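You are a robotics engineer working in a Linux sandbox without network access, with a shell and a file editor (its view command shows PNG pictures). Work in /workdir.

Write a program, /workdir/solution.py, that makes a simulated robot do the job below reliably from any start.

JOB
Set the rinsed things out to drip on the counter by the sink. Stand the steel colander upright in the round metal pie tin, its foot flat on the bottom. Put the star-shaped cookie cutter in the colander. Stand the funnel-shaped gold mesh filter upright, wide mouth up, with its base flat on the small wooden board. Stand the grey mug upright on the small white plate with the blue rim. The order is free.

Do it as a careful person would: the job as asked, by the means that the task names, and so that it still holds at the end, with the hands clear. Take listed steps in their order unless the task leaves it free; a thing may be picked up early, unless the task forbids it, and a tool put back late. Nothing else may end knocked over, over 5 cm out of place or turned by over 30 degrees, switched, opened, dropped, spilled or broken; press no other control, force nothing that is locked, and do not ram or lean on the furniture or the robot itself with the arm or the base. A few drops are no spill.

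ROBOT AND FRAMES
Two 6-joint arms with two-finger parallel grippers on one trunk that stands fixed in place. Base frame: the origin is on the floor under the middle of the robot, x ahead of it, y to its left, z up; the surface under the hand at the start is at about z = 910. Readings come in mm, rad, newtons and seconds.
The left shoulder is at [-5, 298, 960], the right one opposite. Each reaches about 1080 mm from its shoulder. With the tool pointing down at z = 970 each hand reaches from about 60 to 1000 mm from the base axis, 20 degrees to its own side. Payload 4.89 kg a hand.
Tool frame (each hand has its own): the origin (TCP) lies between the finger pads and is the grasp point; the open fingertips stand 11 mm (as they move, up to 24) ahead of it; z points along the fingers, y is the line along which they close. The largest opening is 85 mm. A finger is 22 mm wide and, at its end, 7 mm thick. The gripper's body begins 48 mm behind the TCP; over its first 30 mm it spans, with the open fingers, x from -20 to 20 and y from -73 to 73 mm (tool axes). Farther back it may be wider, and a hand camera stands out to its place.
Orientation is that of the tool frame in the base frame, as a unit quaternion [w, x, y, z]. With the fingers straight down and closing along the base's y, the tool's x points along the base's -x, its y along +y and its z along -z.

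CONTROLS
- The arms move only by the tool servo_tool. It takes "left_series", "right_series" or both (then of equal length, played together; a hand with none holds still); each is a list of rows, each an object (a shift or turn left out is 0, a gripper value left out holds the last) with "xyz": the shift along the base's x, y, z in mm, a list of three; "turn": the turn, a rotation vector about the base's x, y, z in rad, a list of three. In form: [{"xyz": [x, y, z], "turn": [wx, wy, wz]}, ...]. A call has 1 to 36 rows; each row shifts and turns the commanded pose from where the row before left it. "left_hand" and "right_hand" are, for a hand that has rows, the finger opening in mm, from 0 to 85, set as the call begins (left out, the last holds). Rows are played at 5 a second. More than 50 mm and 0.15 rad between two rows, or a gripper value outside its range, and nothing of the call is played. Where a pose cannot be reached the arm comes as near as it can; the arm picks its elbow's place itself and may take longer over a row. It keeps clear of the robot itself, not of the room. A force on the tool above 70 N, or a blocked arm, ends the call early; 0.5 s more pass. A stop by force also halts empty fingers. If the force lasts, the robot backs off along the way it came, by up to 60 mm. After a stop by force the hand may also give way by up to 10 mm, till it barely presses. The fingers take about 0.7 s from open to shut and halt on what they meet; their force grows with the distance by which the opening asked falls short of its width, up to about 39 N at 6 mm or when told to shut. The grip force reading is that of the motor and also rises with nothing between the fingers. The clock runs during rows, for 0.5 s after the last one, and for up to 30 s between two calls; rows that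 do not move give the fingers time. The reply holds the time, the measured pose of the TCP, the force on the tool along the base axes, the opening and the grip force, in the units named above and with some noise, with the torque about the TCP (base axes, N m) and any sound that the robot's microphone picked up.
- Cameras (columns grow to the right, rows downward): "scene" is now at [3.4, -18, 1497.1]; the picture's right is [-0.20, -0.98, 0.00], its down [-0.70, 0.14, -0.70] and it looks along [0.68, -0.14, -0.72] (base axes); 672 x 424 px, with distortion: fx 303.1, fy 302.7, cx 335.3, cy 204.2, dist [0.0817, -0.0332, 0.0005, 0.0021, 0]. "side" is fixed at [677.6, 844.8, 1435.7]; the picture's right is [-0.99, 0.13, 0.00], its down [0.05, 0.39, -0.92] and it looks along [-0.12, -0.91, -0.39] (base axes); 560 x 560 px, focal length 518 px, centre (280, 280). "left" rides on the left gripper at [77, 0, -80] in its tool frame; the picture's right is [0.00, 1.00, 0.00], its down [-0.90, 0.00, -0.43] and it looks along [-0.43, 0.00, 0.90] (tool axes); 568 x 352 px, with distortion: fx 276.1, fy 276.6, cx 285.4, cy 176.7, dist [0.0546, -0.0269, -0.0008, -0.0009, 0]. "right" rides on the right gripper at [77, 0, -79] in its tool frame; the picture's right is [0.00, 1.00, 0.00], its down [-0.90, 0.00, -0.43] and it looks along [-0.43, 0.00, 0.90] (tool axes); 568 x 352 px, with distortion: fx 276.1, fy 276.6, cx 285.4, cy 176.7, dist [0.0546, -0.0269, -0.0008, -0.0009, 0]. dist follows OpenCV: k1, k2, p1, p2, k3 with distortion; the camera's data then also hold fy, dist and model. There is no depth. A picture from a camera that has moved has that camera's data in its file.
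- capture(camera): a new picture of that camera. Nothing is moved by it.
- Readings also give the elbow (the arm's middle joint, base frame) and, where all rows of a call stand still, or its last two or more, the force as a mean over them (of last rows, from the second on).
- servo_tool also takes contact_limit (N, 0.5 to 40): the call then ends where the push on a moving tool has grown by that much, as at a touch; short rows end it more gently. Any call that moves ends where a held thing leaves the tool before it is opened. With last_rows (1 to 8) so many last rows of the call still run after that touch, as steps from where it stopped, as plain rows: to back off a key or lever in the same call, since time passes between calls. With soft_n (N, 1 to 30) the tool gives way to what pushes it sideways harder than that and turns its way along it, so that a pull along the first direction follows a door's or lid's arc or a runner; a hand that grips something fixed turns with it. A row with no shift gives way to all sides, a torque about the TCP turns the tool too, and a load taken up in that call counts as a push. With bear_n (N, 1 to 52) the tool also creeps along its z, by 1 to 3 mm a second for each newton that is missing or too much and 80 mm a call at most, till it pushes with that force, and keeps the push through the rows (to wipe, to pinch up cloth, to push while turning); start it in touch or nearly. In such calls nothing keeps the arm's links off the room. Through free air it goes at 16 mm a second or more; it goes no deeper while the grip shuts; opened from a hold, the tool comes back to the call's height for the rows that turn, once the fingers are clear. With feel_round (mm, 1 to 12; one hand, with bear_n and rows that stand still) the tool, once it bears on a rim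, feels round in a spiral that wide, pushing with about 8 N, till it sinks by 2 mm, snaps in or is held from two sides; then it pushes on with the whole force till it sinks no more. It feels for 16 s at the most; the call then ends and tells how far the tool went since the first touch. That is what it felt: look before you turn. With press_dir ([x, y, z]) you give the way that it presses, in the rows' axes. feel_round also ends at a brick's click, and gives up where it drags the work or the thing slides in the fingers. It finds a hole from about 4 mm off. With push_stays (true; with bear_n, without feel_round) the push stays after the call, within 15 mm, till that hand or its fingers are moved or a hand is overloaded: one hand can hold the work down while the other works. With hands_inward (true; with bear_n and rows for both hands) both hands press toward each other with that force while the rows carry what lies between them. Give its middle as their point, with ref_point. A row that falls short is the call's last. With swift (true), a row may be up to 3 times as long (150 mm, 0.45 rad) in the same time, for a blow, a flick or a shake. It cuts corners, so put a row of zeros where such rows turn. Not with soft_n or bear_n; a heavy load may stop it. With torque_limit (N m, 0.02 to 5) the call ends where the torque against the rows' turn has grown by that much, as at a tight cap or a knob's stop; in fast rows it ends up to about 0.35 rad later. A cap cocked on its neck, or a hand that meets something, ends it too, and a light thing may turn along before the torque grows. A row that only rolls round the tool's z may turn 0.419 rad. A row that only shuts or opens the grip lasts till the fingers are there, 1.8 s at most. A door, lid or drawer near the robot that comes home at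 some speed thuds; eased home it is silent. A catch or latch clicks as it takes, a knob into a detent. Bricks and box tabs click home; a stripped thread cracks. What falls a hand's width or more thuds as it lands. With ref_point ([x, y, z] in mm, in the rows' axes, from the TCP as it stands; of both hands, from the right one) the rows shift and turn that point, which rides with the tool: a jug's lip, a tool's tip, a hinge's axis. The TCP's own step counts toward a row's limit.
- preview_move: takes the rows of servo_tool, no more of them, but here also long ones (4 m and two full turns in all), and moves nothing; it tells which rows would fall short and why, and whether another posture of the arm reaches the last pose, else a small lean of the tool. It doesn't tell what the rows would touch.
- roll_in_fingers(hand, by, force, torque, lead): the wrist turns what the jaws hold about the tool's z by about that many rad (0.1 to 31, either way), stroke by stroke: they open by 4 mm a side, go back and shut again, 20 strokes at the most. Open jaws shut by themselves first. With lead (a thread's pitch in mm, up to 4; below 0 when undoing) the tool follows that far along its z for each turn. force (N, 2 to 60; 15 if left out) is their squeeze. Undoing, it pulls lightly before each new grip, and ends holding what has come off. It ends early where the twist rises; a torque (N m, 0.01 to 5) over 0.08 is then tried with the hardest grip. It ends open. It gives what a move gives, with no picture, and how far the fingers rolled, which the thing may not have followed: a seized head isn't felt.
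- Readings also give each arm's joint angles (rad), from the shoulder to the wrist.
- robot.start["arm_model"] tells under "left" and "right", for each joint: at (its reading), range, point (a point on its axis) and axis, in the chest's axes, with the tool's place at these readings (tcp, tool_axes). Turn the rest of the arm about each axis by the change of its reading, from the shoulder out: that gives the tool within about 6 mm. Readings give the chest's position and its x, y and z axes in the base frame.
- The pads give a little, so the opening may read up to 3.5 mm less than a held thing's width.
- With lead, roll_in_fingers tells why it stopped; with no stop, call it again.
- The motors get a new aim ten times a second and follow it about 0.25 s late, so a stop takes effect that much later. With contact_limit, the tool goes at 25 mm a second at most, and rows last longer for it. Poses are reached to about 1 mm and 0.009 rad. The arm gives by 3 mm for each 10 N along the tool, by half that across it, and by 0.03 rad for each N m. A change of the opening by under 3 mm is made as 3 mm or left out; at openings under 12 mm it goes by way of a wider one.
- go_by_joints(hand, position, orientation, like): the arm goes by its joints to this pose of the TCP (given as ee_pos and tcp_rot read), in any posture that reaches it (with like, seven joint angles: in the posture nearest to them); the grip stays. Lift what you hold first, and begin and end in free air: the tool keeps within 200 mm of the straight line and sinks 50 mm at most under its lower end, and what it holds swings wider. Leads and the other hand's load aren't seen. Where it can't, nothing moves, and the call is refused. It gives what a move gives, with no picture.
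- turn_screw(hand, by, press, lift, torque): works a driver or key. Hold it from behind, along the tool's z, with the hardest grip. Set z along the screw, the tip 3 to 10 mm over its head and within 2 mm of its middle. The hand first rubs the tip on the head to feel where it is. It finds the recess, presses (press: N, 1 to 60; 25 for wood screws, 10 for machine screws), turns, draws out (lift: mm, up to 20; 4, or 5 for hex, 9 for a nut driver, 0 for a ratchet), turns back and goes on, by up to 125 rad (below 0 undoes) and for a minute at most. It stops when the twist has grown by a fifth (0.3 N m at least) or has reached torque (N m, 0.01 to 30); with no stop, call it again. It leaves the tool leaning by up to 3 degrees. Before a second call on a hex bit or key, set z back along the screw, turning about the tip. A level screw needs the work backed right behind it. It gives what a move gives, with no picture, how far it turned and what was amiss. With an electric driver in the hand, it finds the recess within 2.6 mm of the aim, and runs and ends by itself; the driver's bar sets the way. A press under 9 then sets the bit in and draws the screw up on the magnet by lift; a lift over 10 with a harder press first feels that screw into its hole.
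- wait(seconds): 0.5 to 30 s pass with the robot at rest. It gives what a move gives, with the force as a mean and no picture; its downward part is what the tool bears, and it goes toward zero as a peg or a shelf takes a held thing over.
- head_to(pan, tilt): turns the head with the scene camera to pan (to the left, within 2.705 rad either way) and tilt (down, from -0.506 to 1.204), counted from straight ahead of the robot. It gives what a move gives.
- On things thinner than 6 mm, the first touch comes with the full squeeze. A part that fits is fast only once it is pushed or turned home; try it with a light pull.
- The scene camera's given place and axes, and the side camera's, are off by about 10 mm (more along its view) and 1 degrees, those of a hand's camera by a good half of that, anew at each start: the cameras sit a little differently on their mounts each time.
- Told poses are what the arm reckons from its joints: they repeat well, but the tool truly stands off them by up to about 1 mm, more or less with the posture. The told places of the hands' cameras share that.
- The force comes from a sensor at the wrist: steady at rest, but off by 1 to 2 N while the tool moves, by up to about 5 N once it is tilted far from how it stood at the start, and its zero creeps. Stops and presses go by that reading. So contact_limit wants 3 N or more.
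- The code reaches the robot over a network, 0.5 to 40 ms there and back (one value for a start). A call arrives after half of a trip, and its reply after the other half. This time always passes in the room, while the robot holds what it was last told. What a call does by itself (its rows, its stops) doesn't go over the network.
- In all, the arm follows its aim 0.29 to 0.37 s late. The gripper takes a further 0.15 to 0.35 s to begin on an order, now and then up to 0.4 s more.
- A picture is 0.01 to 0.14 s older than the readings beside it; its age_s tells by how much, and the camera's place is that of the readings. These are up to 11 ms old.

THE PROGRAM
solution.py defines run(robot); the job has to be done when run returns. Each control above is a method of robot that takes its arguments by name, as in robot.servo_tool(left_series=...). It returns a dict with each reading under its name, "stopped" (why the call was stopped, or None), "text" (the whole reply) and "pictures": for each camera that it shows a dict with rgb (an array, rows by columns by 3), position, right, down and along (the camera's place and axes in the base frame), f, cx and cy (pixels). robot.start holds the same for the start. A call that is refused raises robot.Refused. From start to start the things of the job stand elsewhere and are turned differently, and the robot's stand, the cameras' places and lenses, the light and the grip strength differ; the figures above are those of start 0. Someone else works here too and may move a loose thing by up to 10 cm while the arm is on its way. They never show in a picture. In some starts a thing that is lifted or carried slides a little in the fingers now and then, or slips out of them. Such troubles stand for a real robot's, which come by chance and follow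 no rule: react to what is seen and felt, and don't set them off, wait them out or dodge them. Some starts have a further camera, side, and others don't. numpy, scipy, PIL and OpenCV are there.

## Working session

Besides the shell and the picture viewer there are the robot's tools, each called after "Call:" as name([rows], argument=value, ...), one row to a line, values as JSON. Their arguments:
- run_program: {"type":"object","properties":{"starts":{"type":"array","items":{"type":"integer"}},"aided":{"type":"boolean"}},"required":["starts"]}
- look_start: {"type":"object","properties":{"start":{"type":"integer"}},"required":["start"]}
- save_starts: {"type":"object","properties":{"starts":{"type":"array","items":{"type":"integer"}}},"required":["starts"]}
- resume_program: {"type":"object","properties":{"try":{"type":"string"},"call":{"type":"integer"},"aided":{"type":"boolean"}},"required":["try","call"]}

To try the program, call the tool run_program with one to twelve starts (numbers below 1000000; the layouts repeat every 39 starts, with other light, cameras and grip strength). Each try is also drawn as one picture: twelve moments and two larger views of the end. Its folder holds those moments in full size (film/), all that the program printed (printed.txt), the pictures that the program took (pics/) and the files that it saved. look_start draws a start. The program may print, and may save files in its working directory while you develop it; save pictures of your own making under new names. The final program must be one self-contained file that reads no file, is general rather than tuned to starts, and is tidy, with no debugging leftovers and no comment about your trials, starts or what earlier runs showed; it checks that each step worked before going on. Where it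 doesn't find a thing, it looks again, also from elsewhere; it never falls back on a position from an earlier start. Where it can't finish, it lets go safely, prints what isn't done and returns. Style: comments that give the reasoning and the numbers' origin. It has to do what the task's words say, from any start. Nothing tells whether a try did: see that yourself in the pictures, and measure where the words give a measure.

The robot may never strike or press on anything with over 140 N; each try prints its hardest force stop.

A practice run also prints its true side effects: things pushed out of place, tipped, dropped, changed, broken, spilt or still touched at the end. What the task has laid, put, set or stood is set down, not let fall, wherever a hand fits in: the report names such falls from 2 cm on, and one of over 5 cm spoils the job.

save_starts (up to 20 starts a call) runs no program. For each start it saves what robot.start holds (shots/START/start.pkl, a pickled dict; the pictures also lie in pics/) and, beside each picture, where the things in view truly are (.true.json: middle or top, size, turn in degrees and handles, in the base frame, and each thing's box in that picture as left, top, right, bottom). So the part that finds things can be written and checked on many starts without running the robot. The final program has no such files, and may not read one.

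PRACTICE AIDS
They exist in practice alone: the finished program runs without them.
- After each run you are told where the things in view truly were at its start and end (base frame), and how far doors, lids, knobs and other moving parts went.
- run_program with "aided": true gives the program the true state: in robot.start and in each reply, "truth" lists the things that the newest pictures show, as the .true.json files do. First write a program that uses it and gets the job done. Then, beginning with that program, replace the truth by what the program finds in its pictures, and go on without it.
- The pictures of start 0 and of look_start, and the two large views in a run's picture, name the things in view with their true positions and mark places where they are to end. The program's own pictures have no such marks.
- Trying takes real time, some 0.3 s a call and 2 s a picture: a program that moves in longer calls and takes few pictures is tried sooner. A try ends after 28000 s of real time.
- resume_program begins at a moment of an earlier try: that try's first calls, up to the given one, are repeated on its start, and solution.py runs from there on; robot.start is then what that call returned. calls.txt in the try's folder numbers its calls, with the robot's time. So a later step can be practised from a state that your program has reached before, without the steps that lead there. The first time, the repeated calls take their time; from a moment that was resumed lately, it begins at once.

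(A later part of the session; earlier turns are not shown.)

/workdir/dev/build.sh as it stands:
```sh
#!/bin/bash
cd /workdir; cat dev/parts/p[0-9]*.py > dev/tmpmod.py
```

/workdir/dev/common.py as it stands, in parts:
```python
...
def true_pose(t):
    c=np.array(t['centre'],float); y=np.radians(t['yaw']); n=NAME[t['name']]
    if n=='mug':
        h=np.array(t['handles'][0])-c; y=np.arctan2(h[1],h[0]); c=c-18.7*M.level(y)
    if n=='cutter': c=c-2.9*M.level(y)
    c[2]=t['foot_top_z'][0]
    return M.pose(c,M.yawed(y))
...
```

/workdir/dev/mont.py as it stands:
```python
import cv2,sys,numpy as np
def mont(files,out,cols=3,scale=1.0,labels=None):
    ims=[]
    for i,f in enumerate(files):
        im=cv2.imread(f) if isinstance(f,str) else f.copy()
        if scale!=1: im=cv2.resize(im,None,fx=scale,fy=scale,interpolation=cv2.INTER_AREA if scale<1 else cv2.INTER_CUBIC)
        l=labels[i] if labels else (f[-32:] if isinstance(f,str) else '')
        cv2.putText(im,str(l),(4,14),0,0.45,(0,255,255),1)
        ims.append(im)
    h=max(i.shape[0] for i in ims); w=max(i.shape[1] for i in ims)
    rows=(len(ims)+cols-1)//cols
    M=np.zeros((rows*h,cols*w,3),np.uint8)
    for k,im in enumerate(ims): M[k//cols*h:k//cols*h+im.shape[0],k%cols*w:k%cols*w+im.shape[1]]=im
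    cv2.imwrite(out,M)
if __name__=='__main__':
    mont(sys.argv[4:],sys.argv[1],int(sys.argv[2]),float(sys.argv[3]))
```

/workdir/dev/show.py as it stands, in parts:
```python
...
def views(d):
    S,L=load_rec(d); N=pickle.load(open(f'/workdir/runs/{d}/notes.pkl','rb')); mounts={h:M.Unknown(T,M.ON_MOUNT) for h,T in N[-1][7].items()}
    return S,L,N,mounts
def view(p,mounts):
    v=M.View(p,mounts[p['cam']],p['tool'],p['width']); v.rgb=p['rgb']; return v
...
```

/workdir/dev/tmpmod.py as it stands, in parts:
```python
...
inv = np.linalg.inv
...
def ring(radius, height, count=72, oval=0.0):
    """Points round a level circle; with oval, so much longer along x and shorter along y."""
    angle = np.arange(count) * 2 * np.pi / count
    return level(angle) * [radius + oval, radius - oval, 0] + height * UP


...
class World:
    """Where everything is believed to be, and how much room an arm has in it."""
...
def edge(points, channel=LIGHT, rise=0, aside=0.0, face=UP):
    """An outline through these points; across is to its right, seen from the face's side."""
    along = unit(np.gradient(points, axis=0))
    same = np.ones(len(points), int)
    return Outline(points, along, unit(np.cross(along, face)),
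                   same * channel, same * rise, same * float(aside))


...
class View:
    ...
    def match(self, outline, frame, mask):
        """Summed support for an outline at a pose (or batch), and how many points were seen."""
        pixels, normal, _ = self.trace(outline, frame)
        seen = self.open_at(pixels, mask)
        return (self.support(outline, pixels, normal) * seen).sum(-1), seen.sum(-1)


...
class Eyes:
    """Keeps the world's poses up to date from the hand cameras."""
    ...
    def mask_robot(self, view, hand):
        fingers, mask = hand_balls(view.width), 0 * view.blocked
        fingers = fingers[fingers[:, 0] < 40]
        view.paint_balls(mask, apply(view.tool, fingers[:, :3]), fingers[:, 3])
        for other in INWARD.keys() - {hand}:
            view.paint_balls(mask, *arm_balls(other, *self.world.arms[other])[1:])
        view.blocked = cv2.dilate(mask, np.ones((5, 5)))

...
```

```bash
cd /workdir/dev; cat show.py; cat common.py | head -60; cat py.sh; cat ed.py; cat parts/p5_plan.py | sed -n 1,200p
```

```text
from common import *
from mont import mont
def tpose(t):
    T=true_pose(t); return T
def views(d):
    S,L=load_rec(d); N=pickle.load(open(f'/workdir/runs/{d}/notes.pkl','rb')); mounts={h:M.Unknown(T,M.ON_MOUNT) for h,T in N[-1][7].items()}
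    return S,L,N,mounts
def view(p,mounts):
    v=M.View(p,mounts[p['cam']],p['tool'],p['width']); v.rgb=p['rgb']; return v
if __name__=='__main__':
    d=sys.argv[1]; S,L,N,mounts=views(d); ims=[]; sc=float(sys.argv[3]) if len(sys.argv)>3 else 1; over=(sys.argv[4] if len(sys.argv)>4 else 'te')
    for k in eval(sys.argv[2]):
        p=S[k]; v=view(p,mounts); g=np.clip((p['rgb']/np.percentile(p['rgb'],98))**0.7*235,0,255).astype(np.uint8)
        im=cv2.resize(g,None,fx=sc,fy=sc,interpolation=cv2.INTER_CUBIC)
        if 't' in over:
            for n,t in p['truth'].items(): draw(im,v,M.OUTLINES[n],tpose(t),sc,(0,255,0))
        if 'e' in over:
            for kind,n,score,T,shot,*_ in N:
                if shot==k and T is not None: draw(im,v,M.OUTLINES[n],T,sc,(255,0,0))
        cv2.putText(im,str(k),(4,16),0,.6,(255,255,0),2); ims.append(im[...,::-1].copy())
    mont(ims,'/workdir/dev/m1.png',2 if sc>1 or len(ims)<5 else 3,1)
from vis import *
from base import quat_to_R
import tmpmod as M, time, os
np.set_printoptions(precision=1,suppress=True,linewidth=200)
NAME={'colander':'colander','pie tin':'pie tin','star cookie cutter':'cutter','mesh filter cone':'filter','small board':'board','grey mug':'mug','side plate':'plate'}
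def true_pose(t):
    c=np.array(t['centre'],float); y=np.radians(t['yaw']); n=NAME[t['name']]
    if n=='mug':
        h=np.array(t['handles'][0])-c; y=np.arctan2(h[1],h[0]); c=c-18.7*M.level(y)
    if n=='cutter': c=c-2.9*M.level(y)
    c[2]=t['foot_top_z'][0]
    return M.pose(c,M.yawed(y))
def start_truth(s):
    T={}
    for f in glob.glob(f'/workdir/shots/{s}/pics/*.true.json'):
        for t in json.load(open(f))['things']:
            if t['name'] in NAME: T[NAME[t['name']]]=true_pose(t)
    return T
def start_views(s):
    st=pickle.load(open(f'/workdir/shots/{s}/start.pkl','rb')); V=[]
    cache=f'/workdir/dev/cache/m{s}.pkl'; C=pickle.load(open(cache,'rb')) if os.path.exists(cache) else {}
    for h in ('left','right'):
        m=M.Unknown(np.eye(4),(3,3,7,.011,.011,.011))
        v=M.View(st['pictures'][h],m,M.pose(st[h+'_ee_pos'],quat_to_R(st[h+'_tcp_rot'])),st[h+'_width'])
        if h in C: m.pose=C[h]
        else: M.fit_mount(v); C[h]=m.pose
        b=M.hand_balls(v.width); b=b[b[:,0]<40]; v.paint_balls(v.blocked,M.apply(v.tool,b[:,:3]),b[:,3]); v.blocked=cv2.dilate(v.blocked,np.ones((9,9)))
        v.rgb=st['pictures'][h]['rgb']; V.append(v)
    os.makedirs('/workdir/dev/cache',exist_ok=True); pickle.dump(C,open(cache,'wb'))
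    return V
def draw(im,v,o,T,s=1,col=(0,255,0),mask=None):
    px=v.trace(o,T)[0]
    if mask is not None: px=px[v.open_at(px,mask)]
    for u in px: cv2.circle(im,(int((u[0]+.5)*s),int((u[1]+.5)*s)),0 if s<2 else 1,col,-1)
OFF=pickle.load(open('/workdir/dev/off.pkl','rb'))
def world(s):
    w=M.World(); w.kitchen=M.pose(np.r_[OFF[s]+[322,-604],0])
    for n,T in start_truth(s).items(): w.things[n].pose=T
    w.surveyed=True; w.arms={h:(M.PARKED,85.) for h in M.INWARD}
    w.kitchen=M.pose(np.r_[OFF[s]+[322,-604],0])
    return w
def why(w,hand,tool,width):
    q=M.joints_for(hand,tool); _,c,r=M.arm_balls(hand,q,width); out=[]
    for i,(f,h,rd) in enumerate(M.FURNITURE+M.WORKTOPS):
        g=M.box_gap(w.kitchen@f,h,rd,c)-r; out.append((g.min(),f'F{i}',g.argmin()))
    for n,t in w.things.items():
        g=(t.gap(c)-r)[M.PADS:]; out.append((g.min(),n,g.argmin()+M.PADS))
    return ' '.join(f'{n}:b{b}:{g:.0f}' for g,n,b in sorted(out)[:3])
def load_rec(d):
    S,L=pickle.load(open(f'/workdir/runs/{d}/rec.pkl','rb')); s=int(d.split('start')[1])
    cur=dict(pickle.load(open(f'/workdir/shots/{s%39}/start.pkl','rb'))) if s<40 else next(o for n,a,o in L if 'left_ee_pos' in o)
    k=0
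    for i,(n,a,o) in enumerate(L):
        if 'left_ee_pos' in o: cur=o
        while k<len(S) and S[k]['call']==i+1:
            p=S[k]; k+=1; p['state']=p.get('state',cur); p['truth']={NAME[t['name']]:t for t in (p['reply'].get('truth') or []) if t['name'] in NAME}
            if p['cam'] in M.INWARD: h=p['cam']; p['tool']=M.pose(p['state'][h+'_ee_pos'],quat_to_R(p['state'][h+'_tcp_rot'])); p['width']=min(p['state'][h+'_width'],85.)
    return S,L
SURV=sorted([os.path.basename(d) for d in glob.glob('/workdir/runs/00[67]_*')],key=lambda d:int(d.split('start')[1]))
#!/bin/bash
cd /workdir/dev; PYTHONPATH=/workdir/dev:$PYTHONPATH python "$@"
def sub(f,a,b,n=1):
    f='/workdir/dev/parts/'+f+'.py'; s=open(f).read(); assert a in s,(f,a); open(f,'w').write(s.replace(a,b) if n==0 else s.replace(a,b,n))
def cut(f,a,b,new):
    f='/workdir/dev/parts/'+f+'.py'; s=open(f).read(); i=s.index(a); j=s.index(b,i+1) if b else len(s); open(f,'w').write(s[:i]+new+s[j:])
# ---------------------------------------------------------------- planning

SAFE_GAP = 10.0              # on top of the ample balls; the kitchen is placed to about 3 mm
TIGHT_GAP = 4.0              # the least that is accepted where a thing is taken or set down
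JOINT_MM = np.array([750, 750, 480, 300, 260, 110.0])   # how far the hand moves for a rad
STANCE_MM = np.array([1, 1, 1, 300.0])                  # the same for x, y, z and yaw of a load
NUDGE = 100.0                # how far someone else may move a thing
dice = np.random.default_rng(0)


class Route:
    """Finds a cheap chain of straight legs with room along it, from a start to a goal."""

    def __init__(self, start, goal, room_of, toll_of, scale):
        self.ends, self.room_of, self.toll_of, self.scale = np.array([start, goal]), room_of, toll_of, scale
        self.end_gaps = np.nan_to_num(room_of(self.ends), neginf=SAFE_GAP)

    def far(self, a, b):
        return np.linalg.norm((a - b) * self.scale, axis=-1)

    def tight(self, states):
        """Where room is short.  The ends may be tight; the gap asked for grows away from them."""
        asked = self.end_gaps - 1.5 + 0.1 * self.far(states[:, None], self.ends)
        return self.room_of(states) < np.minimum(asked.min(1), SAFE_GAP)

    def reach(self, a, b):
        """How far one gets from a toward b, in steps of 12 mm."""
        states = np.linspace(a, b, int(self.far(a, b) / 12) + 2)
        for first in range(1, len(states), 16):
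            tight = self.tight(states[first:first + 16])
            if tight.any():
                return states[max(first + tight.argmax() - 2, 0)]
        return b

    def cheapest(self, nodes, clear, tries):
        """The route from the first node to the last, or None; clear names legs known to be so.

        A leg costs its length times the mean toll on it, and 120 mm for the halt.  It is
        only checked once it lies on the cheapest route.
        """
        toll = self.toll_of(np.linspace(nodes[:, None], nodes, 7)).mean(0)
        cost = self.far(nodes[:, None], nodes) * toll + 120
        for _ in range(tries):
            length, before = dijkstra(cost, indices=0, return_predecessors=True)
            if np.isinf(length[-1]):
                break
            route = [len(nodes) - 1]
            while route[0]:
                route.insert(0, before[route[0]])
            for i, j in zip(route, route[1:]):
                if (i, j) not in clear and self.far(self.reach(nodes[i], nodes[j]), nodes[j]) > 0:
                    cost[i, j] = cost[j, i] = np.inf
                    break
                clear.add((i, j))
            else:
                return nodes[route]
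        return None

    def explore(self, hints, stray):
        """Grow clear legs from both ends, toward hints and at random, till the two trees meet."""
        trees = [[[end]] for end in self.ends]       # a branch is the list of states from its root
        for count in range(1500):
            first, second = trees[count % 2], trees[1 - count % 2]
            aim = dice.choice(hints if count % 3 == 0 else [branch[-1] for branch in first])
            aim = stray(aim, dice.choice([0.2, 0.5, 1]))
            for tree in (first, second):
                branch = min(tree, key=lambda branch: self.far(branch[-1], aim))
                aim = self.reach(branch[-1], aim)
                tree.append(branch + [aim])
            if self.far(first[-1][-1], second[-1][-1]) == 0:
                return np.array(trees[0][-1] + trees[1][-1][-2::-1])
        raise NoRoom("there is no clear way")

    def by(self, hints, stray):
        """A route by some of these waypoints if they do, else one from a random search."""
        free = hints[~self.tight(hints)]
        route = self.cheapest(np.vstack([self.ends[0], free, self.ends[1]]), set(), 150)
        if route is None:
            nodes = self.explore(hints, stray)
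            route = self.cheapest(nodes, {(i, i + 1) for i in range(len(nodes))}, len(nodes)**2)
        return route


def plan_swing(world, hand, goal, width):
    """Joint angles that take an empty hand to the goal, while it opens or shuts to this width.

    It keeps high where it can, since a thing may have been moved since it was seen.
    """
    start, opening = world.arms[hand]

    def room_of(joints):
        return np.min([world.room(hand, joints, each) for each in {round(opening), round(width)}], 0)

    def toll_of(joints):
        return 1 + np.maximum(COUNTER + 170 - arm_at(hand, joints)[0][..., 2, 3], 0) / 30

    def stray(joints, share):
        # Mostly level steps of the tool: the narrow ways lead under the wall cabinet.
        tool, step = arm_at(hand, joints)[0], share * dice.normal(size=7)
        axes = turn(0.25 * step[3:6]) @ tool[:3, :3] @ yawed(0.6 * step[6])
        return joints_for(hand, pose(tool[:3, 3] + step[:3] * [110, 110, 50], axes))

    ends = arm_at(hand, np.array([start, goal]))[0]
    hints = [shifted(backed(ends, back), [-near, 0, up]) for back, near, up in
             ((70, 0, 0), (140, 0, 0), (0, 0, 70), (0, 0, 140), (40, 120, 40), (60, 240, 60))]
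    return Route(start, goal, room_of, toll_of, JOINT_MM).by(joints_for(hand, np.concatenate(hints)), stray)


def plan_carry(world, load, start, goal, target):
    """Stances that take a load to the goal: upright, and never over a basin or the floor.

    It stays low, so that it lands on its foot if it slips out, but it rises over the
    target's rim before it gets to where the target may have been moved.
    """
    low = COUNTER + lift_for(load.thing)

    def room_of(stances):
        room = world.room(load.hand, joints_for(load.hand, load.tool_at(stances)), load.grip.closed,
                          load, alone=True)
        places = stances[:, :3]
        safe = world.over((0, WALL, -640, SINK[3]), places) & ~world.over(BASINS, places, 10)
        return np.where(safe, room, -np.inf)

    def toll_of(stances):
        near = (np.linalg.norm(stances[..., :2] - goal[:2], axis=-1)
                < target.radius + load.thing.foot + NUDGE)
        return (1 + np.maximum(stances[..., 2] - low, 0) / 40
                + near * np.maximum(goal[2] - stances[..., 2], 0) / 8)

    aside = np.r_[np.cross(UP, unit((goal - start)[:3])), 0]
    hints = [np.r_[between[:2], height, between[3]] + offset * aside
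             for between in np.linspace(start, goal, 6)
             for height in {max(start[2], low), goal[2], low + 34, low + 70, low + 126}
             for offset in ((0, -90, 90, -180, 180) if height < low + 40 else (0,))]
    return Route(start, goal, room_of, toll_of, STANCE_MM).by(
        np.array(hints), lambda stance, share: stance + share * dice.normal(size=4) * [90, 90, 25, 0.5])


def lift_for(thing):
    """How far a thing is raised: so that it is still clear of the counter when it has sunk."""
    return SAG[thing.name] + SAFE_GAP + 3


def way_up(thing):
    """The poses of a thing as it is raised off what it may lean on and then righted; its last stance."""
    footing = thing.footing
    rise = lift_for(thing) + thing.foot * np.sin(min(lean(footing), rad(20)))
    stance = thing.stance + [0, 0, rise, 0]
    shares = np.linspace(1, 0, int((lean(footing) + rad(17)) / rad(20)) + 1)
    tilts = turn(np.outer(shares, turn_between(yawed(stance[3]), footing[:3, :3])))
    return pose(stance[:3], tilts @ yawed(stance[3])) @ thing.rest, stance


def rim_grips(thing, radius, wall_lean, depth, thickness, opening, slants):
    """Pinches of the wall at the rim, one finger inside.

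    The fingers lie along the wall, which leans out by wall_lean, and may slant within
    its plane: that is how the wrist gets low enough for the wall cabinet.
    """
    grips = []
    for angle, slant, flip in itertools.product(rad(np.arange(0, 360, 12)), rad(slants), (1, -1)):
        out, round_ = level(angle), level(angle + np.pi / 2)
        down = -np.sin(wall_lean) * out - np.cos(wall_lean) * UP
        y = flip * (np.cos(wall_lean) * out - np.sin(wall_lean) * UP)
        z = np.cos(slant) * down + np.sin(slant) * round_
        # The links 39.5 mm behind the tips are 39 mm wide.  Only the colander's wall is flat
        # enough to pass between them; other rims must stay 4 mm clear.
        sunk = depth if depth > 39.5 else min(depth, 39.5 - (4 + 19.5 * abs(np.sin(slant))) / np.cos(slant))
        # Flat pads bridge the curved wall over this chord; its middle goes on the angle.
        first, last = -11 / np.cos(slant), sunk * abs(np.sin(slant)) + 11 * np.cos(slant)
        bow = (last - first)**2 / (8 * radius)
        crossing = ((radius - bow / 2) * out + thing.height * UP
                    - np.sign(slant) * (first + last) / 2 * round_)
        if len(thing.handles) and cdist([crossing], thing.handles).min() < 36:
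            continue
        tool = pose(crossing + (sunk - fingertip(thickness)) * z, np.c_[np.cross(y, z), y, z])
        way_in = sunk + 11 * abs(np.tan(slant)) + 20
        grips.append(Grip(tool, opening, thickness + bow, way_in, 10 * slant**2))
    return grips


def body_grips(mug):
    """A pad on each flank of the mug, with its handle on the far side: out of the camera's way.

    This holds it twice as deep as a pinch of its rim, and right over its weight, so that it
    hardly turns.  With the TCP 25 mm under the rim and 4 short of the axis, the palm stays
    4 mm clear at any slant.
    """
    grips = []
    for angle, slant, flip in itertools.product(
            rad(np.arange(120, 241, 8)), rad([28, 35, 42, 50, 60, 70, 80, 90]), (1, -1)):
        out = level(angle)
        y, z = flip * np.cross(UP, out), -np.sin(slant) * out - np.cos(slant) * UP
        tool = pose(4 * out + (mug.height - 25) * UP, np.c_[np.cross(y, z), y, z])
        grips.append(Grip(tool, FULL_OPEN, 78.0, 65.0, 10 * slant**2, (1, 1, 1, .005, .04, .005)))
    return grips


def star_grips():
    """One pad on a point of the star and one in the notch opposite, 3 or 8 mm over its foot."""
```

```bash
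cd /workdir/dev; bash build.sh; cat > t_foot.py <<'EOF'
from show import *
import itertools
rs=np.arange(35,39.6,.5); zs=np.arange(-1,7.1,.5)
bins={}
for d in sorted(glob.glob('/workdir/runs/020_*')+glob.glob('/workdir/runs/018_*')):
    d=os.path.basename(d); S,L,N,mounts=views(d); w=M.World(); th=w.things['mug']; seen=set()
    class FR: pass
    w.arms={h:(M.PARKED,85.) for h in M.INWARD}; E=M.Eyes(FR(),w)
    for kind,n,score,T,shot,*_ in N:
        if n!='mug' or kind not in('load','confirm') or shot in seen: continue
        seen.add(shot); p=S[shot]; t=p['truth'].get('mug')
        if not t or t['tilt']>0.6: continue
        v=view(p,mounts); E.mask_robot(v,p['cam']); T=true_pose(t); eye=(M.inv(T)@v.pose)[:3,3]
        # relative to the lip and flanks as fitted: fit the pose w/o the foot first
        el=np.degrees(np.arctan2(eye[2],np.hypot(*eye[:2])-38)); key=int(el//15)*15
        A=np.zeros((len(zs),len(rs))); cnt=0
        for i,z in enumerate(zs):
            for j,r in enumerate(rs):
                o=M.edge(M.ring(r,z,90)); o=o[(o.points[:,:2]@eye[:2])/np.hypot(*eye[:2])>r*0.35]
                a,c=v.match(o,T,v.blocked); A[i,j]=a; cnt=c
        b=bins.setdefault(key,[0,0,0]); b[0]=b[0]+A; b[1]+=cnt; b[2]+=1
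np.set_printoptions(precision=2)
for k,(A,c,n) in sorted(bins.items()):
    print('elev',k,'views',n,'pts',c); 
    if c:
        A=A/c
        for j,r in enumerate(rs): print('  r',r,'best z',zs[A[:,j].argmax()],round(A[:,j].max(),2))
EOF
./py.sh t_foot.py
```

```text
elev 30 views 71 pts 2466
  r 35.0 best z -1.0 0.48
  r 35.5 best z -1.0 0.5
  r 36.0 best z -0.5 0.5
  r 36.5 best z 0.0 0.51
  r 37.0 best z 0.5 0.51
  r 37.5 best z 1.0 0.51
  r 38.0 best z 1.0 0.52
  r 38.5 best z 2.0 0.51
  r 39.0 best z 2.5 0.5
  r 39.5 best z 3.0 0.48
elev 45 views 16 pts 558
  r 35.0 best z 0.5 0.65
  r 35.5 best z 1.5 0.66
  r 36.0 best z 2.0 0.69
  r 36.5 best z 3.0 0.7
  r 37.0 best z 3.5 0.71
  r 37.5 best z 6.0 0.73
  r 38.0 best z 7.0 0.71
  r 38.5 best z 7.0 0.65
  r 39.0 best z 6.5 0.58
  r 39.5 best z 3.5 0.57
elev 60 views 8 pts 276
  r 35.0 best z -1.0 0.57
  r 35.5 best z -1.0 0.66
  r 36.0 best z -1.0 0.73
  r 36.5 best z -1.0 0.78
  r 37.0 best z -0.5 0.82
  r 37.5 best z 1.0 0.84
  r 38.0 best z 2.5 0.87
  r 38.5 best z 4.5 0.87
  r 39.0 best z 6.0 0.87
  r 39.5 best z 7.0 0.84
elev 75 views 13 pts 453
  r 35.0 best z -1.0 0.68
  r 35.5 best z -1.0 0.78
  r 36.0 best z 0.0 0.83
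  r 36.5 best z -1.0 0.87
  r 37.0 best z 1.0 0.88
  r 37.5 best z 3.0 0.89
  r 38.0 best z 5.5 0.9
  r 38.5 best z 7.0 0.88
  r 39.0 best z 7.0 0.84
  r 39.5 best z 7.0 0.69
```

```bash
cd /workdir/dev; cat t_slide.py; cat ld.sh; cat tr.sh; ./py.sh t_rep.py '020_start53' mug; grep -n "mug" ../runs/020_start53/trace.txt | cut -c1-170 | head -70
```

```text
from show import *
from scipy.spatial.transform import Rotation as Rot
for d in sorted(glob.glob('/workdir/runs/'+sys.argv[1]),key=lambda d:int(d.split('start')[1])):
    d=os.path.basename(d); S,L=load_rec(d); cur={}
    for i,(n,a,o) in enumerate(L):
        if n!='capture':
            st=o; 
            for h in M.INWARD:
                if h+'_hand' in a and a[h+'_hand']>1: cur.pop(h,None)
                if a.get(h+'_hand')==0: cur[h]=None
            if o['stopped'] and 'changed by as much' not in o['stopped']: print('  ',d,i+1,o['stopped'][:200])
            continue
        h=a['camera']
        if h not in cur: continue
        T=M.pose(st[h+'_ee_pos'],quat_to_R(st[h+'_tcp_rot'])); tr={NAME[t['name']]:t for t in o['truth'] if t['name'] in NAME and NAME[t['name']] in M.GOALS}
        if not tr: continue
        if cur[h] is None:
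            w=st[h+'_width']; nm='cutter' if w>30 else min((k for k in tr if k!='cutter'),key=lambda k:np.linalg.norm(np.array(tr[k]['centre'])-T[:3,3]))
            cur[h]=(nm,M.apply(M.inv(T),np.array([tr[nm]['centre']]))[0],w,tr[nm]['yaw']); continue
        nm,c0,w0,_=cur[h]
        if nm not in tr: print('  ',d,i+1,nm,'out of view'); continue
        t=tr[nm]; c=M.apply(M.inv(T),np.array([t['centre']]))[0]
        if np.linalg.norm(c-c0)>3.5: print(d,f'#{i+1}',nm,'tool-frame shift',c-c0,'world',T[:3,:3]@(c-c0),'tilt',t['tilt'],'foot',t['foot_top_z'][0],'w',w0,'->',st[h+'_width'],'F',st[h+'_finger_force'],'tq',np.round(st[h+'_wrist_torque'],2).tolist())
#!/bin/bash
# ld.sh 'NNN_*': events of held things (tilt>=3 or slips)
for d in /workdir/runs/$1; do awk -v d=$(basename $d) '/ load | touch /{t=0; if($(NF-1)=="tilt")t=$NF; if(t>m[$4])m[$4]=t; n=$4; if($3=="touch"&&($5>3.5||$5<-3))s=s" T"$4$5} /^#[0-9]+ t/{if(/left the tool/) s=s" SLIP:"n} END{for(k in m) if(m[k]>=3) s=s" "k":"m[k]; print d, s}' $d/trace.txt; done
#!/bin/bash
# tr.sh run from_call to_call
awk -v a=$2 -v b=$3 '{n=substr($1,2)+0; if(n>=a&&n<=b)print}' /workdir/runs/$1/trace.txt | sed -E "s/\{'(left|right)_hand': [0-9.]+\}//; s/\{'contact_limit': ([0-9.]+)\}/c\1/; s/stopped in row ([0-9]+).*changed.*/TOUCH r\1/; s/, / /g; s/ lean 0.0//; s/ tilt 0//; s/  +/ /g" | grep -v -E "w8[45]" | cut -c1-${4:-200}
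start53 c1.64(1.64) 0.5 c1.03(1.03) 0.4 | 1.84 2.8 4/0 | 1.66 5.2 5/1 | 1.83 5.6 0/5 | 0.93 14.1 6/4 | 1.02 14.2 7/4 | 0.60 10.7 7/8 | 0.57 12.3 2/9
18:#19 p7 find mug 1.47 at [896.0, 88.5, 920.8] yaw -0 lean 0.0 err [16.7, -17.5, -0.7] true yaw 80 tilt 0
19:#19 p7 handle mug 0.34 at [896.0, 88.5, 920.8] yaw 80 lean 0.0 err [1.3, 0.9, -0.7] true yaw 80 tilt 0
22:#19 p7 handle mug 0.35 at [896.0, 88.5, 920.7] yaw 80 lean 0.0 err [1.3, 1.0, -0.8] true yaw 80 tilt 0
118:#107 p44 confirm mug 1.64 at [895.3, 87.4, 921.0] yaw 81 lean 0.0 err [0.2, -0.1, -0.5] true yaw 80 tilt 0
120:#109 p45 confirm mug 1.03 at [895.6, 87.7, 921.3] yaw 82 lean 0.0 err [0.2, 0.2, -0.2] true yaw 80 tilt 0
122:#111 p46 load mug 1.87 at [897.1, 88.5, 923.4] yaw 82 lean 4.1 err [-1.5, -0.2, 2.5] true yaw 80 tilt 0
124:#113 p47 load mug 1.63 at [897.4, 88.7, 946.8] yaw 82 lean 4.6 err [-3.5, -0.3, 3.9] true yaw 77 tilt 1
126:#115 p48 load mug 1.80 at [896.2, 87.9, 946.8] yaw 82 lean 0.5 err [-3.4, -0.9, 4.4] true yaw 77 tilt 5
128:#117 p49 load mug 0.95 at [840.4, -9.4, 932.4] yaw 82 lean 6.5 err [-9.9, -6.4, 7.8] true yaw 75 tilt 4
129:#118 p50 load mug 1.05 at [840.3, -9.5, 932.6] yaw 82 lean 6.6 err [-9.8, -6.5, 7.9] true yaw 75 tilt 4
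131:#120 p51 load mug 0.61 at [849.0, -3.2, 926.2] yaw 82 lean 6.6 err [-9.2, -5.5, -0.3] true yaw 75 tilt 8
134:#123 p52 load mug 0.54 at [848.4, -3.8, 925.9] yaw 82 lean 6.7 err [-8.8, -5.2, -0.5] true yaw 75 tilt 9
135:#123 p52 touch mug 23.53 at [842.0, -8.0, 933.5] yaw 82 lean 0.2 err [-10.4, -6.6, 6.1] true yaw 75 tilt 9
143:#133 p55 askew mug 1.06 at [853.2, 5.6, 917.4] yaw 12 lean 17.8 err [10.7, -11.3, -6.3] true yaw 64 tilt 17
144:#133 p55 handle mug 0.77 at [853.2, 5.6, 917.4] yaw 66 lean 17.8 err [0.1, 1.4, -2.2] true yaw 64 tilt 17
145:#133 p55 handle mug 0.77 at [853.2, 5.6, 917.4] yaw 66 lean 17.8 err [0.1, 1.4, -2.2] true yaw 64 tilt 17
151:#138 p56 confirm mug 1.07 at [856.9, 7.6, 918.4] yaw 66 lean 17.8 err [3.8, 3.3, -1.2] true yaw 64 tilt 17
154:#141 p57 confirm mug 0.66 at [854.7, 5.6, 919.1] yaw 66 lean 17.8 err [1.6, 1.3, -0.5] true yaw 64 tilt 17
164:#153 p60 askew mug 1.06 at [852.5, 4.9, 918.3] yaw 2 lean 16.6 err [10.4, -14.0, -6.1] true yaw 64 tilt 17
165:#153 p60 handle mug 0.95 at [852.5, 4.9, 918.3] yaw 64 lean 16.6 err [-0.1, 1.4, -1.5] true yaw 64 tilt 17
166:#153 p60 handle mug 0.95 at [852.5, 4.9, 918.3] yaw 64 lean 16.6 err [-0.1, 1.4, -1.5] true yaw 64 tilt 17
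173:#159 p61 confirm mug 1.55 at [851.1, 3.9, 918.1] yaw 64 lean 16.6 err [-1.5, 0.4, -1.6] true yaw 64 tilt 17
175:#161 p62 confirm mug 1.11 at [851.7, 2.7, 917.6] yaw 64 lean 16.6 err [-0.9, -0.8, -2.1] true yaw 64 tilt 17
177:#163 p63 load mug 1.68 at [850.5, 3.7, 918.1] yaw 64 lean 16.7 err [-1.3, -0.9, -1.5] true yaw 64 tilt 16
179:#165 p64 load mug 1.01 at [854.6, 2.8, 932.1] yaw 64 lean 18.2 err [1.1, -1.8, 4.9] true yaw 60 tilt 14
181:#167 p65 load mug 1.32 at [852.1, 5.8, 949.8] yaw 64 lean 2.0 err [2.5, 1.1, 5.9] true yaw 60 tilt 6
182:#168 p66 load mug 1.10 at [852.9, 7.1, 949.3] yaw 63 lean 3.0 err [2.9, 0.7, 5.7] true yaw 60 tilt 6
184:#170 p67 load mug 1.00 at [849.4, 3.7, 943.3] yaw 64 lean 2.1 err [2.1, 3.1, -1.9] true yaw 61 tilt 9
185:#171 p68 load mug 0.99 at [850.5, 8.9, 943.0] yaw 64 lean 1.7 err [2.4, 5.4, -1.0] true yaw 61 tilt 9
188:#174 p69 load mug 0.97 at [851.1, 5.0, 930.4] yaw 64 lean 0.4 err [3.1, 1.5, 5.0] true yaw 61 tilt 9
189:#174 p69 touch mug 20.52 at [850.7, 4.2, 930.5] yaw 64 lean 0.2 err [3.0, 1.2, 5.0] true yaw 61 tilt 9
210:#195 p76 askew mug 1.04 at [844.3, 0.9, 919.4] yaw 2 lean 15.5 err [7.1, -13.2, -2.7] true yaw 49 tilt 16
211:#195 p76 handle mug 1.68 at [844.3, 0.9, 919.4] yaw 50 lean 15.5 err [0.4, 0.1, 1.0] true yaw 49 tilt 16
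212:#195 p76 handle mug 1.68 at [844.3, 0.9, 919.4] yaw 50 lean 15.5 err [0.4, 0.1, 1.0] true yaw 49 tilt 16
217:#199 p77 confirm mug 1.60 at [842.6, 0.3, 918.9] yaw 50 lean 15.5 err [-1.3, -0.6, 0.5] true yaw 49 tilt 16
219:#201 p78 confirm mug 0.89 at [844.5, 0.6, 918.6] yaw 50 lean 15.5 err [0.7, -0.3, 0.1] true yaw 49 tilt 16
226:#210 p81 askew mug 1.05 at [844.1, 2.8, 916.9] yaw -7 lean 16.4 err [6.9, -14.7, -6.3] true yaw 49 tilt 16
227:#210 p81 handle mug 0.84 at [844.1, 2.8, 916.9] yaw 50 lean 16.4 err [0.4, 1.1, -1.6] true yaw 49 tilt 16
228:#210 p81 handle mug 0.84 at [844.1, 2.8, 916.9] yaw 50 lean 16.4 err [0.4, 1.1, -1.6] true yaw 49 tilt 16
234:#215 p82 confirm mug 1.50 at [842.7, 1.6, 916.7] yaw 50 lean 16.4 err [-1.0, -0.0, -1.8] true yaw 49 tilt 16
236:#217 p83 confirm mug 1.53 at [843.0, 2.1, 915.9] yaw 50 lean 16.4 err [-0.7, 0.4, -2.5] true yaw 49 tilt 16
238:#219 p84 load mug 1.86 at [841.7, 3.9, 916.6] yaw 50 lean 18.1 err [-0.8, 0.8, -1.9] true yaw 49 tilt 16
240:#221 p85 load mug 2.20 at [841.5, 4.4, 947.0] yaw 50 lean 17.7 err [-1.1, 1.7, -2.4] true yaw 49 tilt 16
242:#223 p86 load mug 1.82 at [842.1, 3.3, 949.5] yaw 50 lean 0.5 err [-0.1, 0.1, -3.1] true yaw 50 tilt 2
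244:#225 p87 load mug 1.73 at [824.0, -35.5, 949.1] yaw 30 lean 0.7 err [-0.7, 0.5, -2.6] true yaw 30 tilt 2
246:#227 p88 load mug 1.73 at [808.7, -69.0, 948.4] yaw 11 lean 2.6 err [-0.7, 1.4, -2.7] true yaw 11 tilt 1
248:#229 p89 load mug 2.12 at [790.5, -108.8, 947.9] yaw -10 lean 0.4 err [0.6, 2.0, -2.5] true yaw -10 tilt 4
252:#231 p90 load mug 2.11 at [808.0, -72.5, 948.4] yaw 11 lean 0.3 err [-0.3, 1.9, -3.2] true yaw 10 tilt 4
255:#233 p91 load mug 1.92 at [824.8, -37.9, 949.7] yaw 30 lean 2.7 err [-0.7, -0.4, -3.4] true yaw 30 tilt 4
258:#235 p92 load mug 1.68 at [841.9, 4.9, 949.4] yaw 50 lean 0.9 err [-1.2, -0.4, -1.9] true yaw 50 tilt 1
260:#236 p93 load mug 1.81 at [841.7, 5.0, 949.2] yaw 50 lean 0.8 err [-1.4, -0.3, -3.1] true yaw 50 tilt 1
262:#238 p94 load mug 1.78 at [841.5, 3.9, 948.5] yaw 50 lean 0.4 err [-0.5, -0.0, -2.9] true yaw 50 tilt 1
263:#239 p95 load mug 1.80 at [841.5, 3.7, 948.5] yaw 50 lean 0.1 err [-0.6, -0.0, -3.0] true yaw 50 tilt 1
266:#242 p96 load mug 1.92 at [841.8, 4.0, 922.0] yaw 51 lean 0.2 err [-1.5, 0.3, -2.4] true yaw 50 tilt 2
267:#242 p96 touch mug 12.03 at [841.8, 4.0, 922.0] yaw 51 lean 0.2 err [-1.5, 0.3, -2.4] true yaw 50 tilt 2
278:#255 p99 askew mug 1.07 at [844.7, 3.5, 917.5] yaw 3 lean 16.3 err [6.1, -11.8, -5.5] true yaw 48 tilt 16
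279:#255 p99 handle mug 0.90 at [844.7, 3.5, 917.5] yaw 49 lean 16.3 err [-0.2, 0.6, -1.9] true yaw 48 tilt 16
280:#255 p99 handle mug 0.90 at [844.7, 3.5, 917.5] yaw 49 lean 16.3 err [-0.2, 0.6, -1.9] true yaw 48 tilt 16
284:#258 p100 confirm mug 1.00 at [846.2, 3.4, 918.7] yaw 49 lean 16.3 err [1.3, 0.6, -0.7] true yaw 48 tilt 16
286:#260 p101 confirm mug 1.04 at [848.4, 2.9, 919.4] yaw 49 lean 16.3 err [3.6, 0.0, 0.0] true yaw 48 tilt 16
288:#262 p102 load mug 1.69 at [847.1, 3.0, 921.3] yaw 49 lean 16.5 err [3.2, 0.1, 1.6] true yaw 48 tilt 16
290:#264 p103 load mug 1.80 at [845.9, 0.2, 940.8] yaw 49 lean 11.5 err [4.0, -0.3, 2.0] true yaw 50 tilt 13
292:#266 p104 load mug 1.93 at [846.1, 3.7, 951.8] yaw 49 lean 0.8 err [4.0, -0.5, 2.3] true yaw 50 tilt 3
294:#268 p105 load mug 2.19 at [789.0, -110.2, 947.9] yaw 49 lean 0.9 err [3.0, -0.4, 1.3] true yaw 50 tilt 2
299:#272 p106 load mug 1.87 at [796.7, -110.2, 921.1] yaw 49 lean 1.2 err [4.0, -0.1, 1.9] true yaw 49 tilt 3
300:#272 p106 touch mug 2.57 at [796.7, -110.2, 921.1] yaw 49 lean 1.2 err [4.0, -0.1, 1.9] true yaw 49 tilt 3
304:#275 p107 confirm mug 1.23 at [795.1, -108.6, 918.8] yaw 50 lean 0.0 err [4.2, 0.6, 1.3] true yaw 49 tilt 0
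319:#287 p111 confirm mug 1.44 at [788.7, -108.7, 918.6] yaw 49 lean 0.0 err [-2.1, 0.5, 1.1] true yaw 49 tilt 0
```

```bash
cd /workdir/dev; cat show2.py; ./py.sh show2.py 020_start53:46 020_start53:48 020_start53:49 020_start53:51 020_start53:64 020_start53:68; ./py.sh t_slide.py '020_start53' | head -30
```

```text
from show import *
ims=[]
for a in sys.argv[1:]:
    d,k=a.split(':'); k=int(k); S,L,N,mounts=views(d); p=S[k]; v=view(p,mounts); w=M.World()
    im=np.clip((p['rgb']/np.percentile(p['rgb'],98))**0.7*235,0,255).astype(np.uint8)
    b=M.hand_balls(v.width); b=b[b[:,0]<40]; v.paint_balls(v.blocked,M.apply(v.tool,b[:,:3]),b[:,3]); v.blocked=cv2.dilate(v.blocked,np.ones((5,5)))
    for kind,n,score,T,shot,*_ in N:
        if shot==k and T is not None and kind in('load','confirm'): draw(im,v,M.close_outline(w.things[n],T,v),T,1,(255,0,0),v.blocked)
    cv2.putText(im,a[9:],(4,16),0,.6,(255,255,0),2); ims.append(im[...,::-1].copy())
mont(ims,'/workdir/dev/m1.png',2 if len(ims)<5 else 3,1)
020_start53 #59 colander tool-frame shift [0.4 2.1 4.4] world [-0.8  0.3 -4.8] tilt 1 foot 936.0 w 5.2 -> 6.0 F 34.9 tq [0.35, 0.24, -0.01]
020_start53 #61 colander tool-frame shift [1.7 3.  8.8] world [-1.3 -0.7 -9.3] tilt 1 foot 948.0 w 5.2 -> 5.6 F 35.7 tq [0.27, 0.2, -0.01]
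020_start53 #63 colander tool-frame shift [ 3.5  6.9 17.8] world [ -2.9  -1.  -19.2] tilt 2 foot 955.0 w 5.2 -> 6.4 F 36.5 tq [0.23, 0.1, 0.0]
020_start53 #65 colander tool-frame shift [ 3.2  7.  18.7] world [ -1.8  -1.3 -20.1] tilt 0 foot 971.0 w 5.2 -> 6.4 F 36.7 tq [0.27, 0.2, -0.02]
020_start53 #67 colander tool-frame shift [ 3.1  6.2 17.6] world [ -1.4  -1.8 -18.8] tilt 1 foot 971.0 w 5.2 -> 6.4 F 36.4 tq [0.32, 0.22, 0.0]
020_start53 #69 colander tool-frame shift [ 3.8  8.7 23.9] world [ -1.9  -1.9 -25.6] tilt 1 foot 963.0 w 5.2 -> 6.4 F 36.5 tq [0.31, 0.16, 0.01]
020_start53 #71 colander tool-frame shift [ 4.3  8.2 23.7] world [ -1.6  -2.7 -25.2] tilt 0 foot 971.0 w 5.2 -> 6.4 F 36.5 tq [0.33, 0.2, 0.01]
020_start53 #73 colander tool-frame shift [ 3.5  7.9 24.2] world [ -0.6  -2.5 -25.5] tilt 1 foot 971.0 w 5.2 -> 6.4 F 36.9 tq [0.35, 0.19, 0.01]
020_start53 #77 colander tool-frame shift [ 4.   7.8 24.1] world [ -0.8  -2.8 -25.4] tilt 1 foot 913.0 w 5.2 -> 6.4 F 36.4 tq [0.23, 0.1, 0.01]
020_start53 #113 cutter tool-frame shift [16.   0.1 17.1] world [ -0.4  -0.1 -23.4] tilt 0 foot 936.0 w 78.8 -> 78.0 F 34.4 tq [0.23, -0.32, 0.13]
020_start53 #115 cutter tool-frame shift [41.1  0.2 49. ] world [ -2.4  -0.8 -63.9] tilt 0 foot 936.0 w 78.8 -> 78.0 F 33.8 tq [0.17, -0.23, 0.11]
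020_start53 #117 cutter tool-frame shift [-20.4  69.8 102.9] world [ 47.6  93.6 -69.7] tilt 0 foot 936.0 w 78.8 -> 78.8 F 35.9 tq [0.3, -0.27, 0.14]
020_start53 #118 cutter tool-frame shift [-20.4  69.8 102.9] world [ 47.6  93.6 -69.7] tilt 0 foot 936.0 w 78.8 -> 78.8 F 35.9 tq [0.3, -0.27, 0.14]
020_start53 #120 cutter tool-frame shift [-46.5  68.8  69.8] world [ 51.2  93.6 -19.9] tilt 0 foot 936.0 w 78.8 -> 78.8 F 36.6 tq [0.22, -0.28, 0.13]
020_start53 #123 cutter tool-frame shift [-51.2  69.   65.5] world [ 51.4  94.1 -12.5] tilt 0 foot 936.0 w 78.8 -> 78.8 F 36.7 tq [0.22, -0.32, 0.12]
020_start53 #165 cutter tool-frame shift [-23.    3.7  15.1] world [ -0.5   0.1 -27.7] tilt 0 foot 936.0 w 78.0 -> 78.0 F 36.8 tq [-0.01, -0.06, 0.09]
020_start53 #167 cutter tool-frame shift [-175.9   28.2  154. ] world [  -8.5  -41.6 -231.6] tilt 0 foot 936.0 w 78.0 -> 78.0 F 35.9 tq [0.14, -0.15, 0.05]
020_start53 #168 cutter tool-frame shift [-175.9   28.2  154. ] world [  -8.5  -41.6 -231.6] tilt 0 foot 936.0 w 78.0 -> 78.0 F 35.9 tq [0.14, -0.15, 0.05]
020_start53 #170 cutter tool-frame shift [-193.8   23.3  183.7] world [ -17.9  -47.4 -263.3] tilt 0 foot 936.0 w 78.0 -> 78.0 F 36.3 tq [0.09, -0.07, 0.08]
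020_start53 #171 cutter tool-frame shift [-193.8   23.3  183.7] world [ -17.9  -47.4 -263.3] tilt 0 foot 936.0 w 78.0 -> 78.0 F 36.3 tq [0.09, -0.07, 0.08]
020_start53 #174 cutter tool-frame shift [-183.2   22.9  168.6] world [ -19.1  -47.1 -244.8] tilt 0 foot 936.0 w 78.0 -> 78.0 F 36.3 tq [0.18, -0.15, 0.1]
020_start53 #221 cutter tool-frame shift [-26.6  -2.   16.1] world [ -0.3  -0.4 -31.1] tilt 0 foot 936.0 w 76.8 -> 76.8 F 36.3 tq [-0.23, -0.12, -0.04]
020_start53 #223 cutter tool-frame shift [-155.2   -7.   129.2] world [   0.9  -35.6 -198.8] tilt 0 foot 936.0 w 76.8 -> 76.8 F 36.4 tq [-0.16, -0.06, 0.03]
020_start53 #225 cutter tool-frame shift [-199.6  191.7   83.1] world [ 176.  -122.2 -193.9] tilt 0 foot 936.0 w 76.8 -> 76.8 F 36.6 tq [-0.09, -0.07, 0.02]
020_start53 #227 cutter tool-frame shift [-189.4  387.    82.4] world [ 299.3 -259.1 -189. ] tilt 0 foot 936.0 w 76.8 -> 76.8 F 36.7 tq [0.02, -0.04, 0.05]
020_start53 #229 cutter tool-frame shift [-146.7  555.8  150.2] world [ 353.4 -430.6 -206.6] tilt 0 foot 936.0 w 76.8 -> 76.8 F 36.4 tq [0.1, -0.1, 0.07]
020_start53 #231 cutter tool-frame shift [-203.8  388.4  106.1] world [ 296.8 -266.2 -211.5] tilt 0 foot 936.0 w 76.8 -> 76.8 F 36.7 tq [0.14, -0.15, 0.05]
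020_start53 #233 cutter tool-frame shift [-212.1  197.3   97.8] world [ 179.6 -132.6 -208.8] tilt 0 foot 936.0 w 76.8 -> 76.8 F 36.9 tq [0.03, -0.06, 0.05]
020_start53 #235 cutter tool-frame shift [-149.9   -5.2  117.5] world [   2.6  -34.6 -187.3] tilt 0 foot 936.0 w 76.8 -> 76.8 F 36.9 tq [-0.19, -0.04, 0.05]
020_start53 #236 cutter tool-frame shift [-149.9   -5.2  117.5] world [   2.6  -34.6 -187.3] tilt 0 foot 936.0 w 76.8 -> 76.8 F 36.9 tq [-0.19, -0.04, 0.05]
```

View /workdir/dev/m1.png

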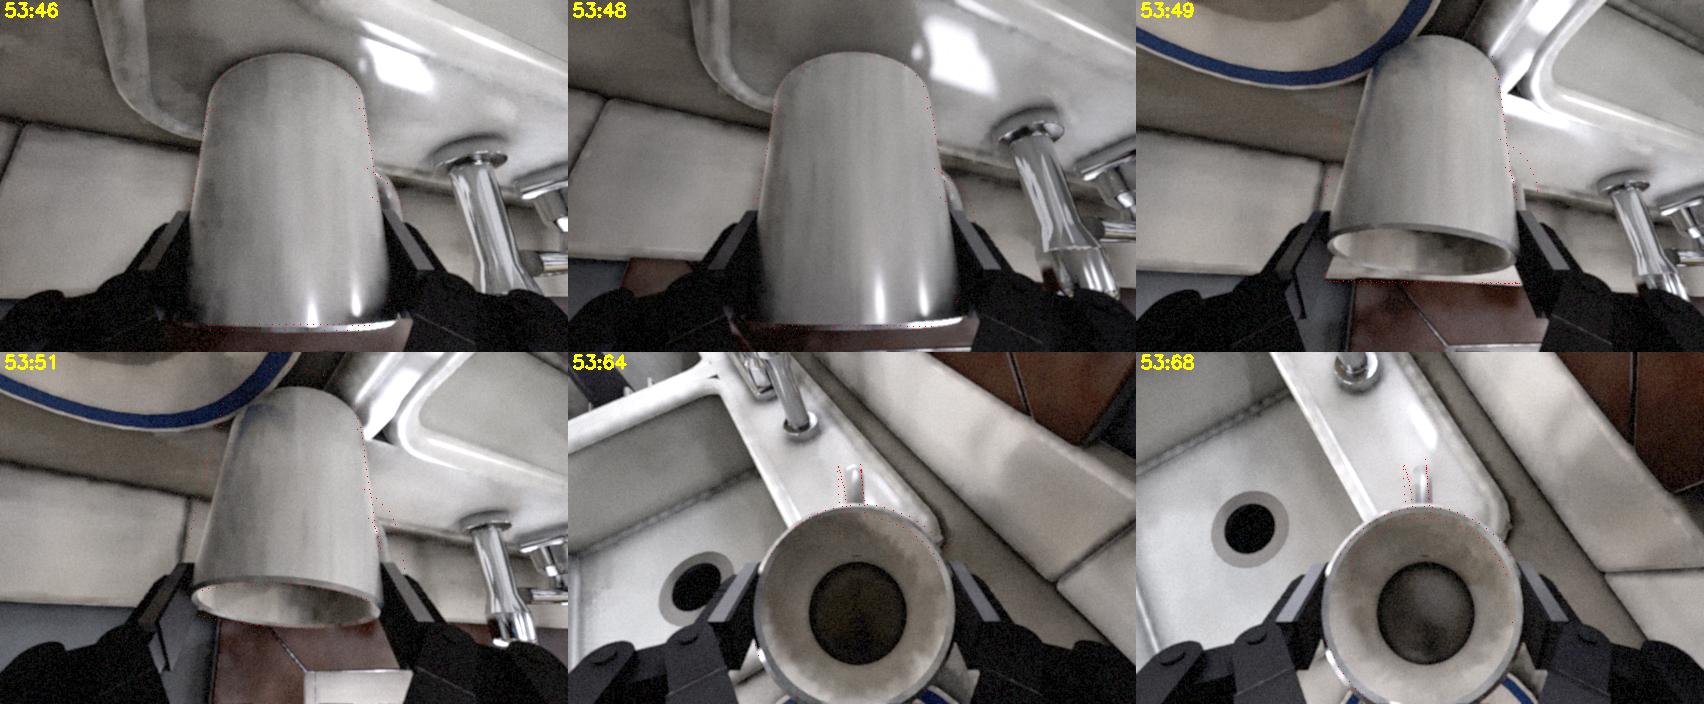

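```bash
cd /workdir/dev; sed -i "s/nm='cutter' if w>30 else/nm='mug' if w>60 else 'cutter' if w>30 else/" t_slide.py; ./py.sh t_slide.py '020_start53' | grep mug | cut -c1-200| head -30;  ./py.sh t_slide.py '019_*' | grep mug | cut -c1-200| head -30; ./py.sh t_slide.py '018_*' | grep mug | cut -c1-200| head -30
```

```text
020_start53 #117 mug tool-frame shift [ 5.9  2.  21.6] world [  7.    4.9 -20.8] tilt 4 foot 919.0 w 78.8 -> 78.8 F 35.9 tq [0.3, -0.27, 0.14]
020_start53 #118 mug tool-frame shift [ 5.9  2.  21.6] world [  7.    4.9 -20.8] tilt 4 foot 919.0 w 78.8 -> 78.8 F 35.9 tq [0.3, -0.27, 0.14]
020_start53 #120 mug tool-frame shift [ 5.3  2.  21.5] world [  9.6   5.6 -19.3] tilt 8 foot 918.0 w 78.8 -> 78.8 F 36.6 tq [0.22, -0.28, 0.13]
020_start53 #123 mug tool-frame shift [ 5.8  1.9 21.1] world [  9.    5.4 -19.3] tilt 9 foot 917.0 w 78.8 -> 78.8 F 36.7 tq [0.22, -0.32, 0.12]
020_start53 #165 mug tool-frame shift [-19.6   2.4  10.7] world [ -1.7  -1.2 -22.3] tilt 14 foot 915.0 w 78.0 -> 78.0 F 36.8 tq [-0.01, -0.06, 0.09]
020_start53 #167 mug tool-frame shift [-20.7   2.6  10.9] world [ -3.6  -8.6 -21.6] tilt 6 foot 938.0 w 78.0 -> 78.0 F 35.9 tq [0.14, -0.15, 0.05]
020_start53 #168 mug tool-frame shift [-20.    2.1  11.5] world [ -3.6  -7.6 -21.6] tilt 6 foot 938.0 w 78.0 -> 78.0 F 35.9 tq [0.14, -0.15, 0.05]
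020_start53 #170 mug tool-frame shift [-20.    2.4  10.3] world [ -4.1  -9.5 -20.1] tilt 9 foot 935.0 w 78.0 -> 78.0 F 36.3 tq [0.09, -0.07, 0.08]
020_start53 #171 mug tool-frame shift [-20.    2.4  10.3] world [ -4.1  -9.5 -20.1] tilt 9 foot 935.0 w 78.0 -> 78.0 F 36.3 tq [0.09, -0.07, 0.08]
020_start53 #174 mug tool-frame shift [-19.7   2.2  10.9] world [ -4.1  -8.8 -20.4] tilt 9 foot 916.0 w 78.0 -> 78.0 F 36.3 tq [0.18, -0.15, 0.1]
020_start53 #264 mug tool-frame shift [11.  -1.7  3.7] world [ -2.3   1.7 -11.4] tilt 13 foot 927.0 w 77.2 -> 78.8 F 35.3 tq [-0.14, 0.0, -0.41]
020_start53 #266 mug tool-frame shift [11.6 -1.2  3.5] world [ -2.6  -0.  -11.9] tilt 3 foot 947.0 w 77.2 -> 78.8 F 36.1 tq [-0.09, 0.01, -0.4]
020_start53 #268 mug tool-frame shift [10.6 -1.3  3.9] world [ -1.7  -0.3 -11.3] tilt 2 foot 944.0 w 77.2 -> 78.8 F 36.2 tq [-0.13, 0.02, -0.48]
020_start53 #272 mug tool-frame shift [12.3 -0.9  4. ] world [ -2.2   0.2 -12.7] tilt 3 foot 916.0 w 77.2 -> 78.0 F 32.6 tq [-0.11, 0.08, -0.46]
```

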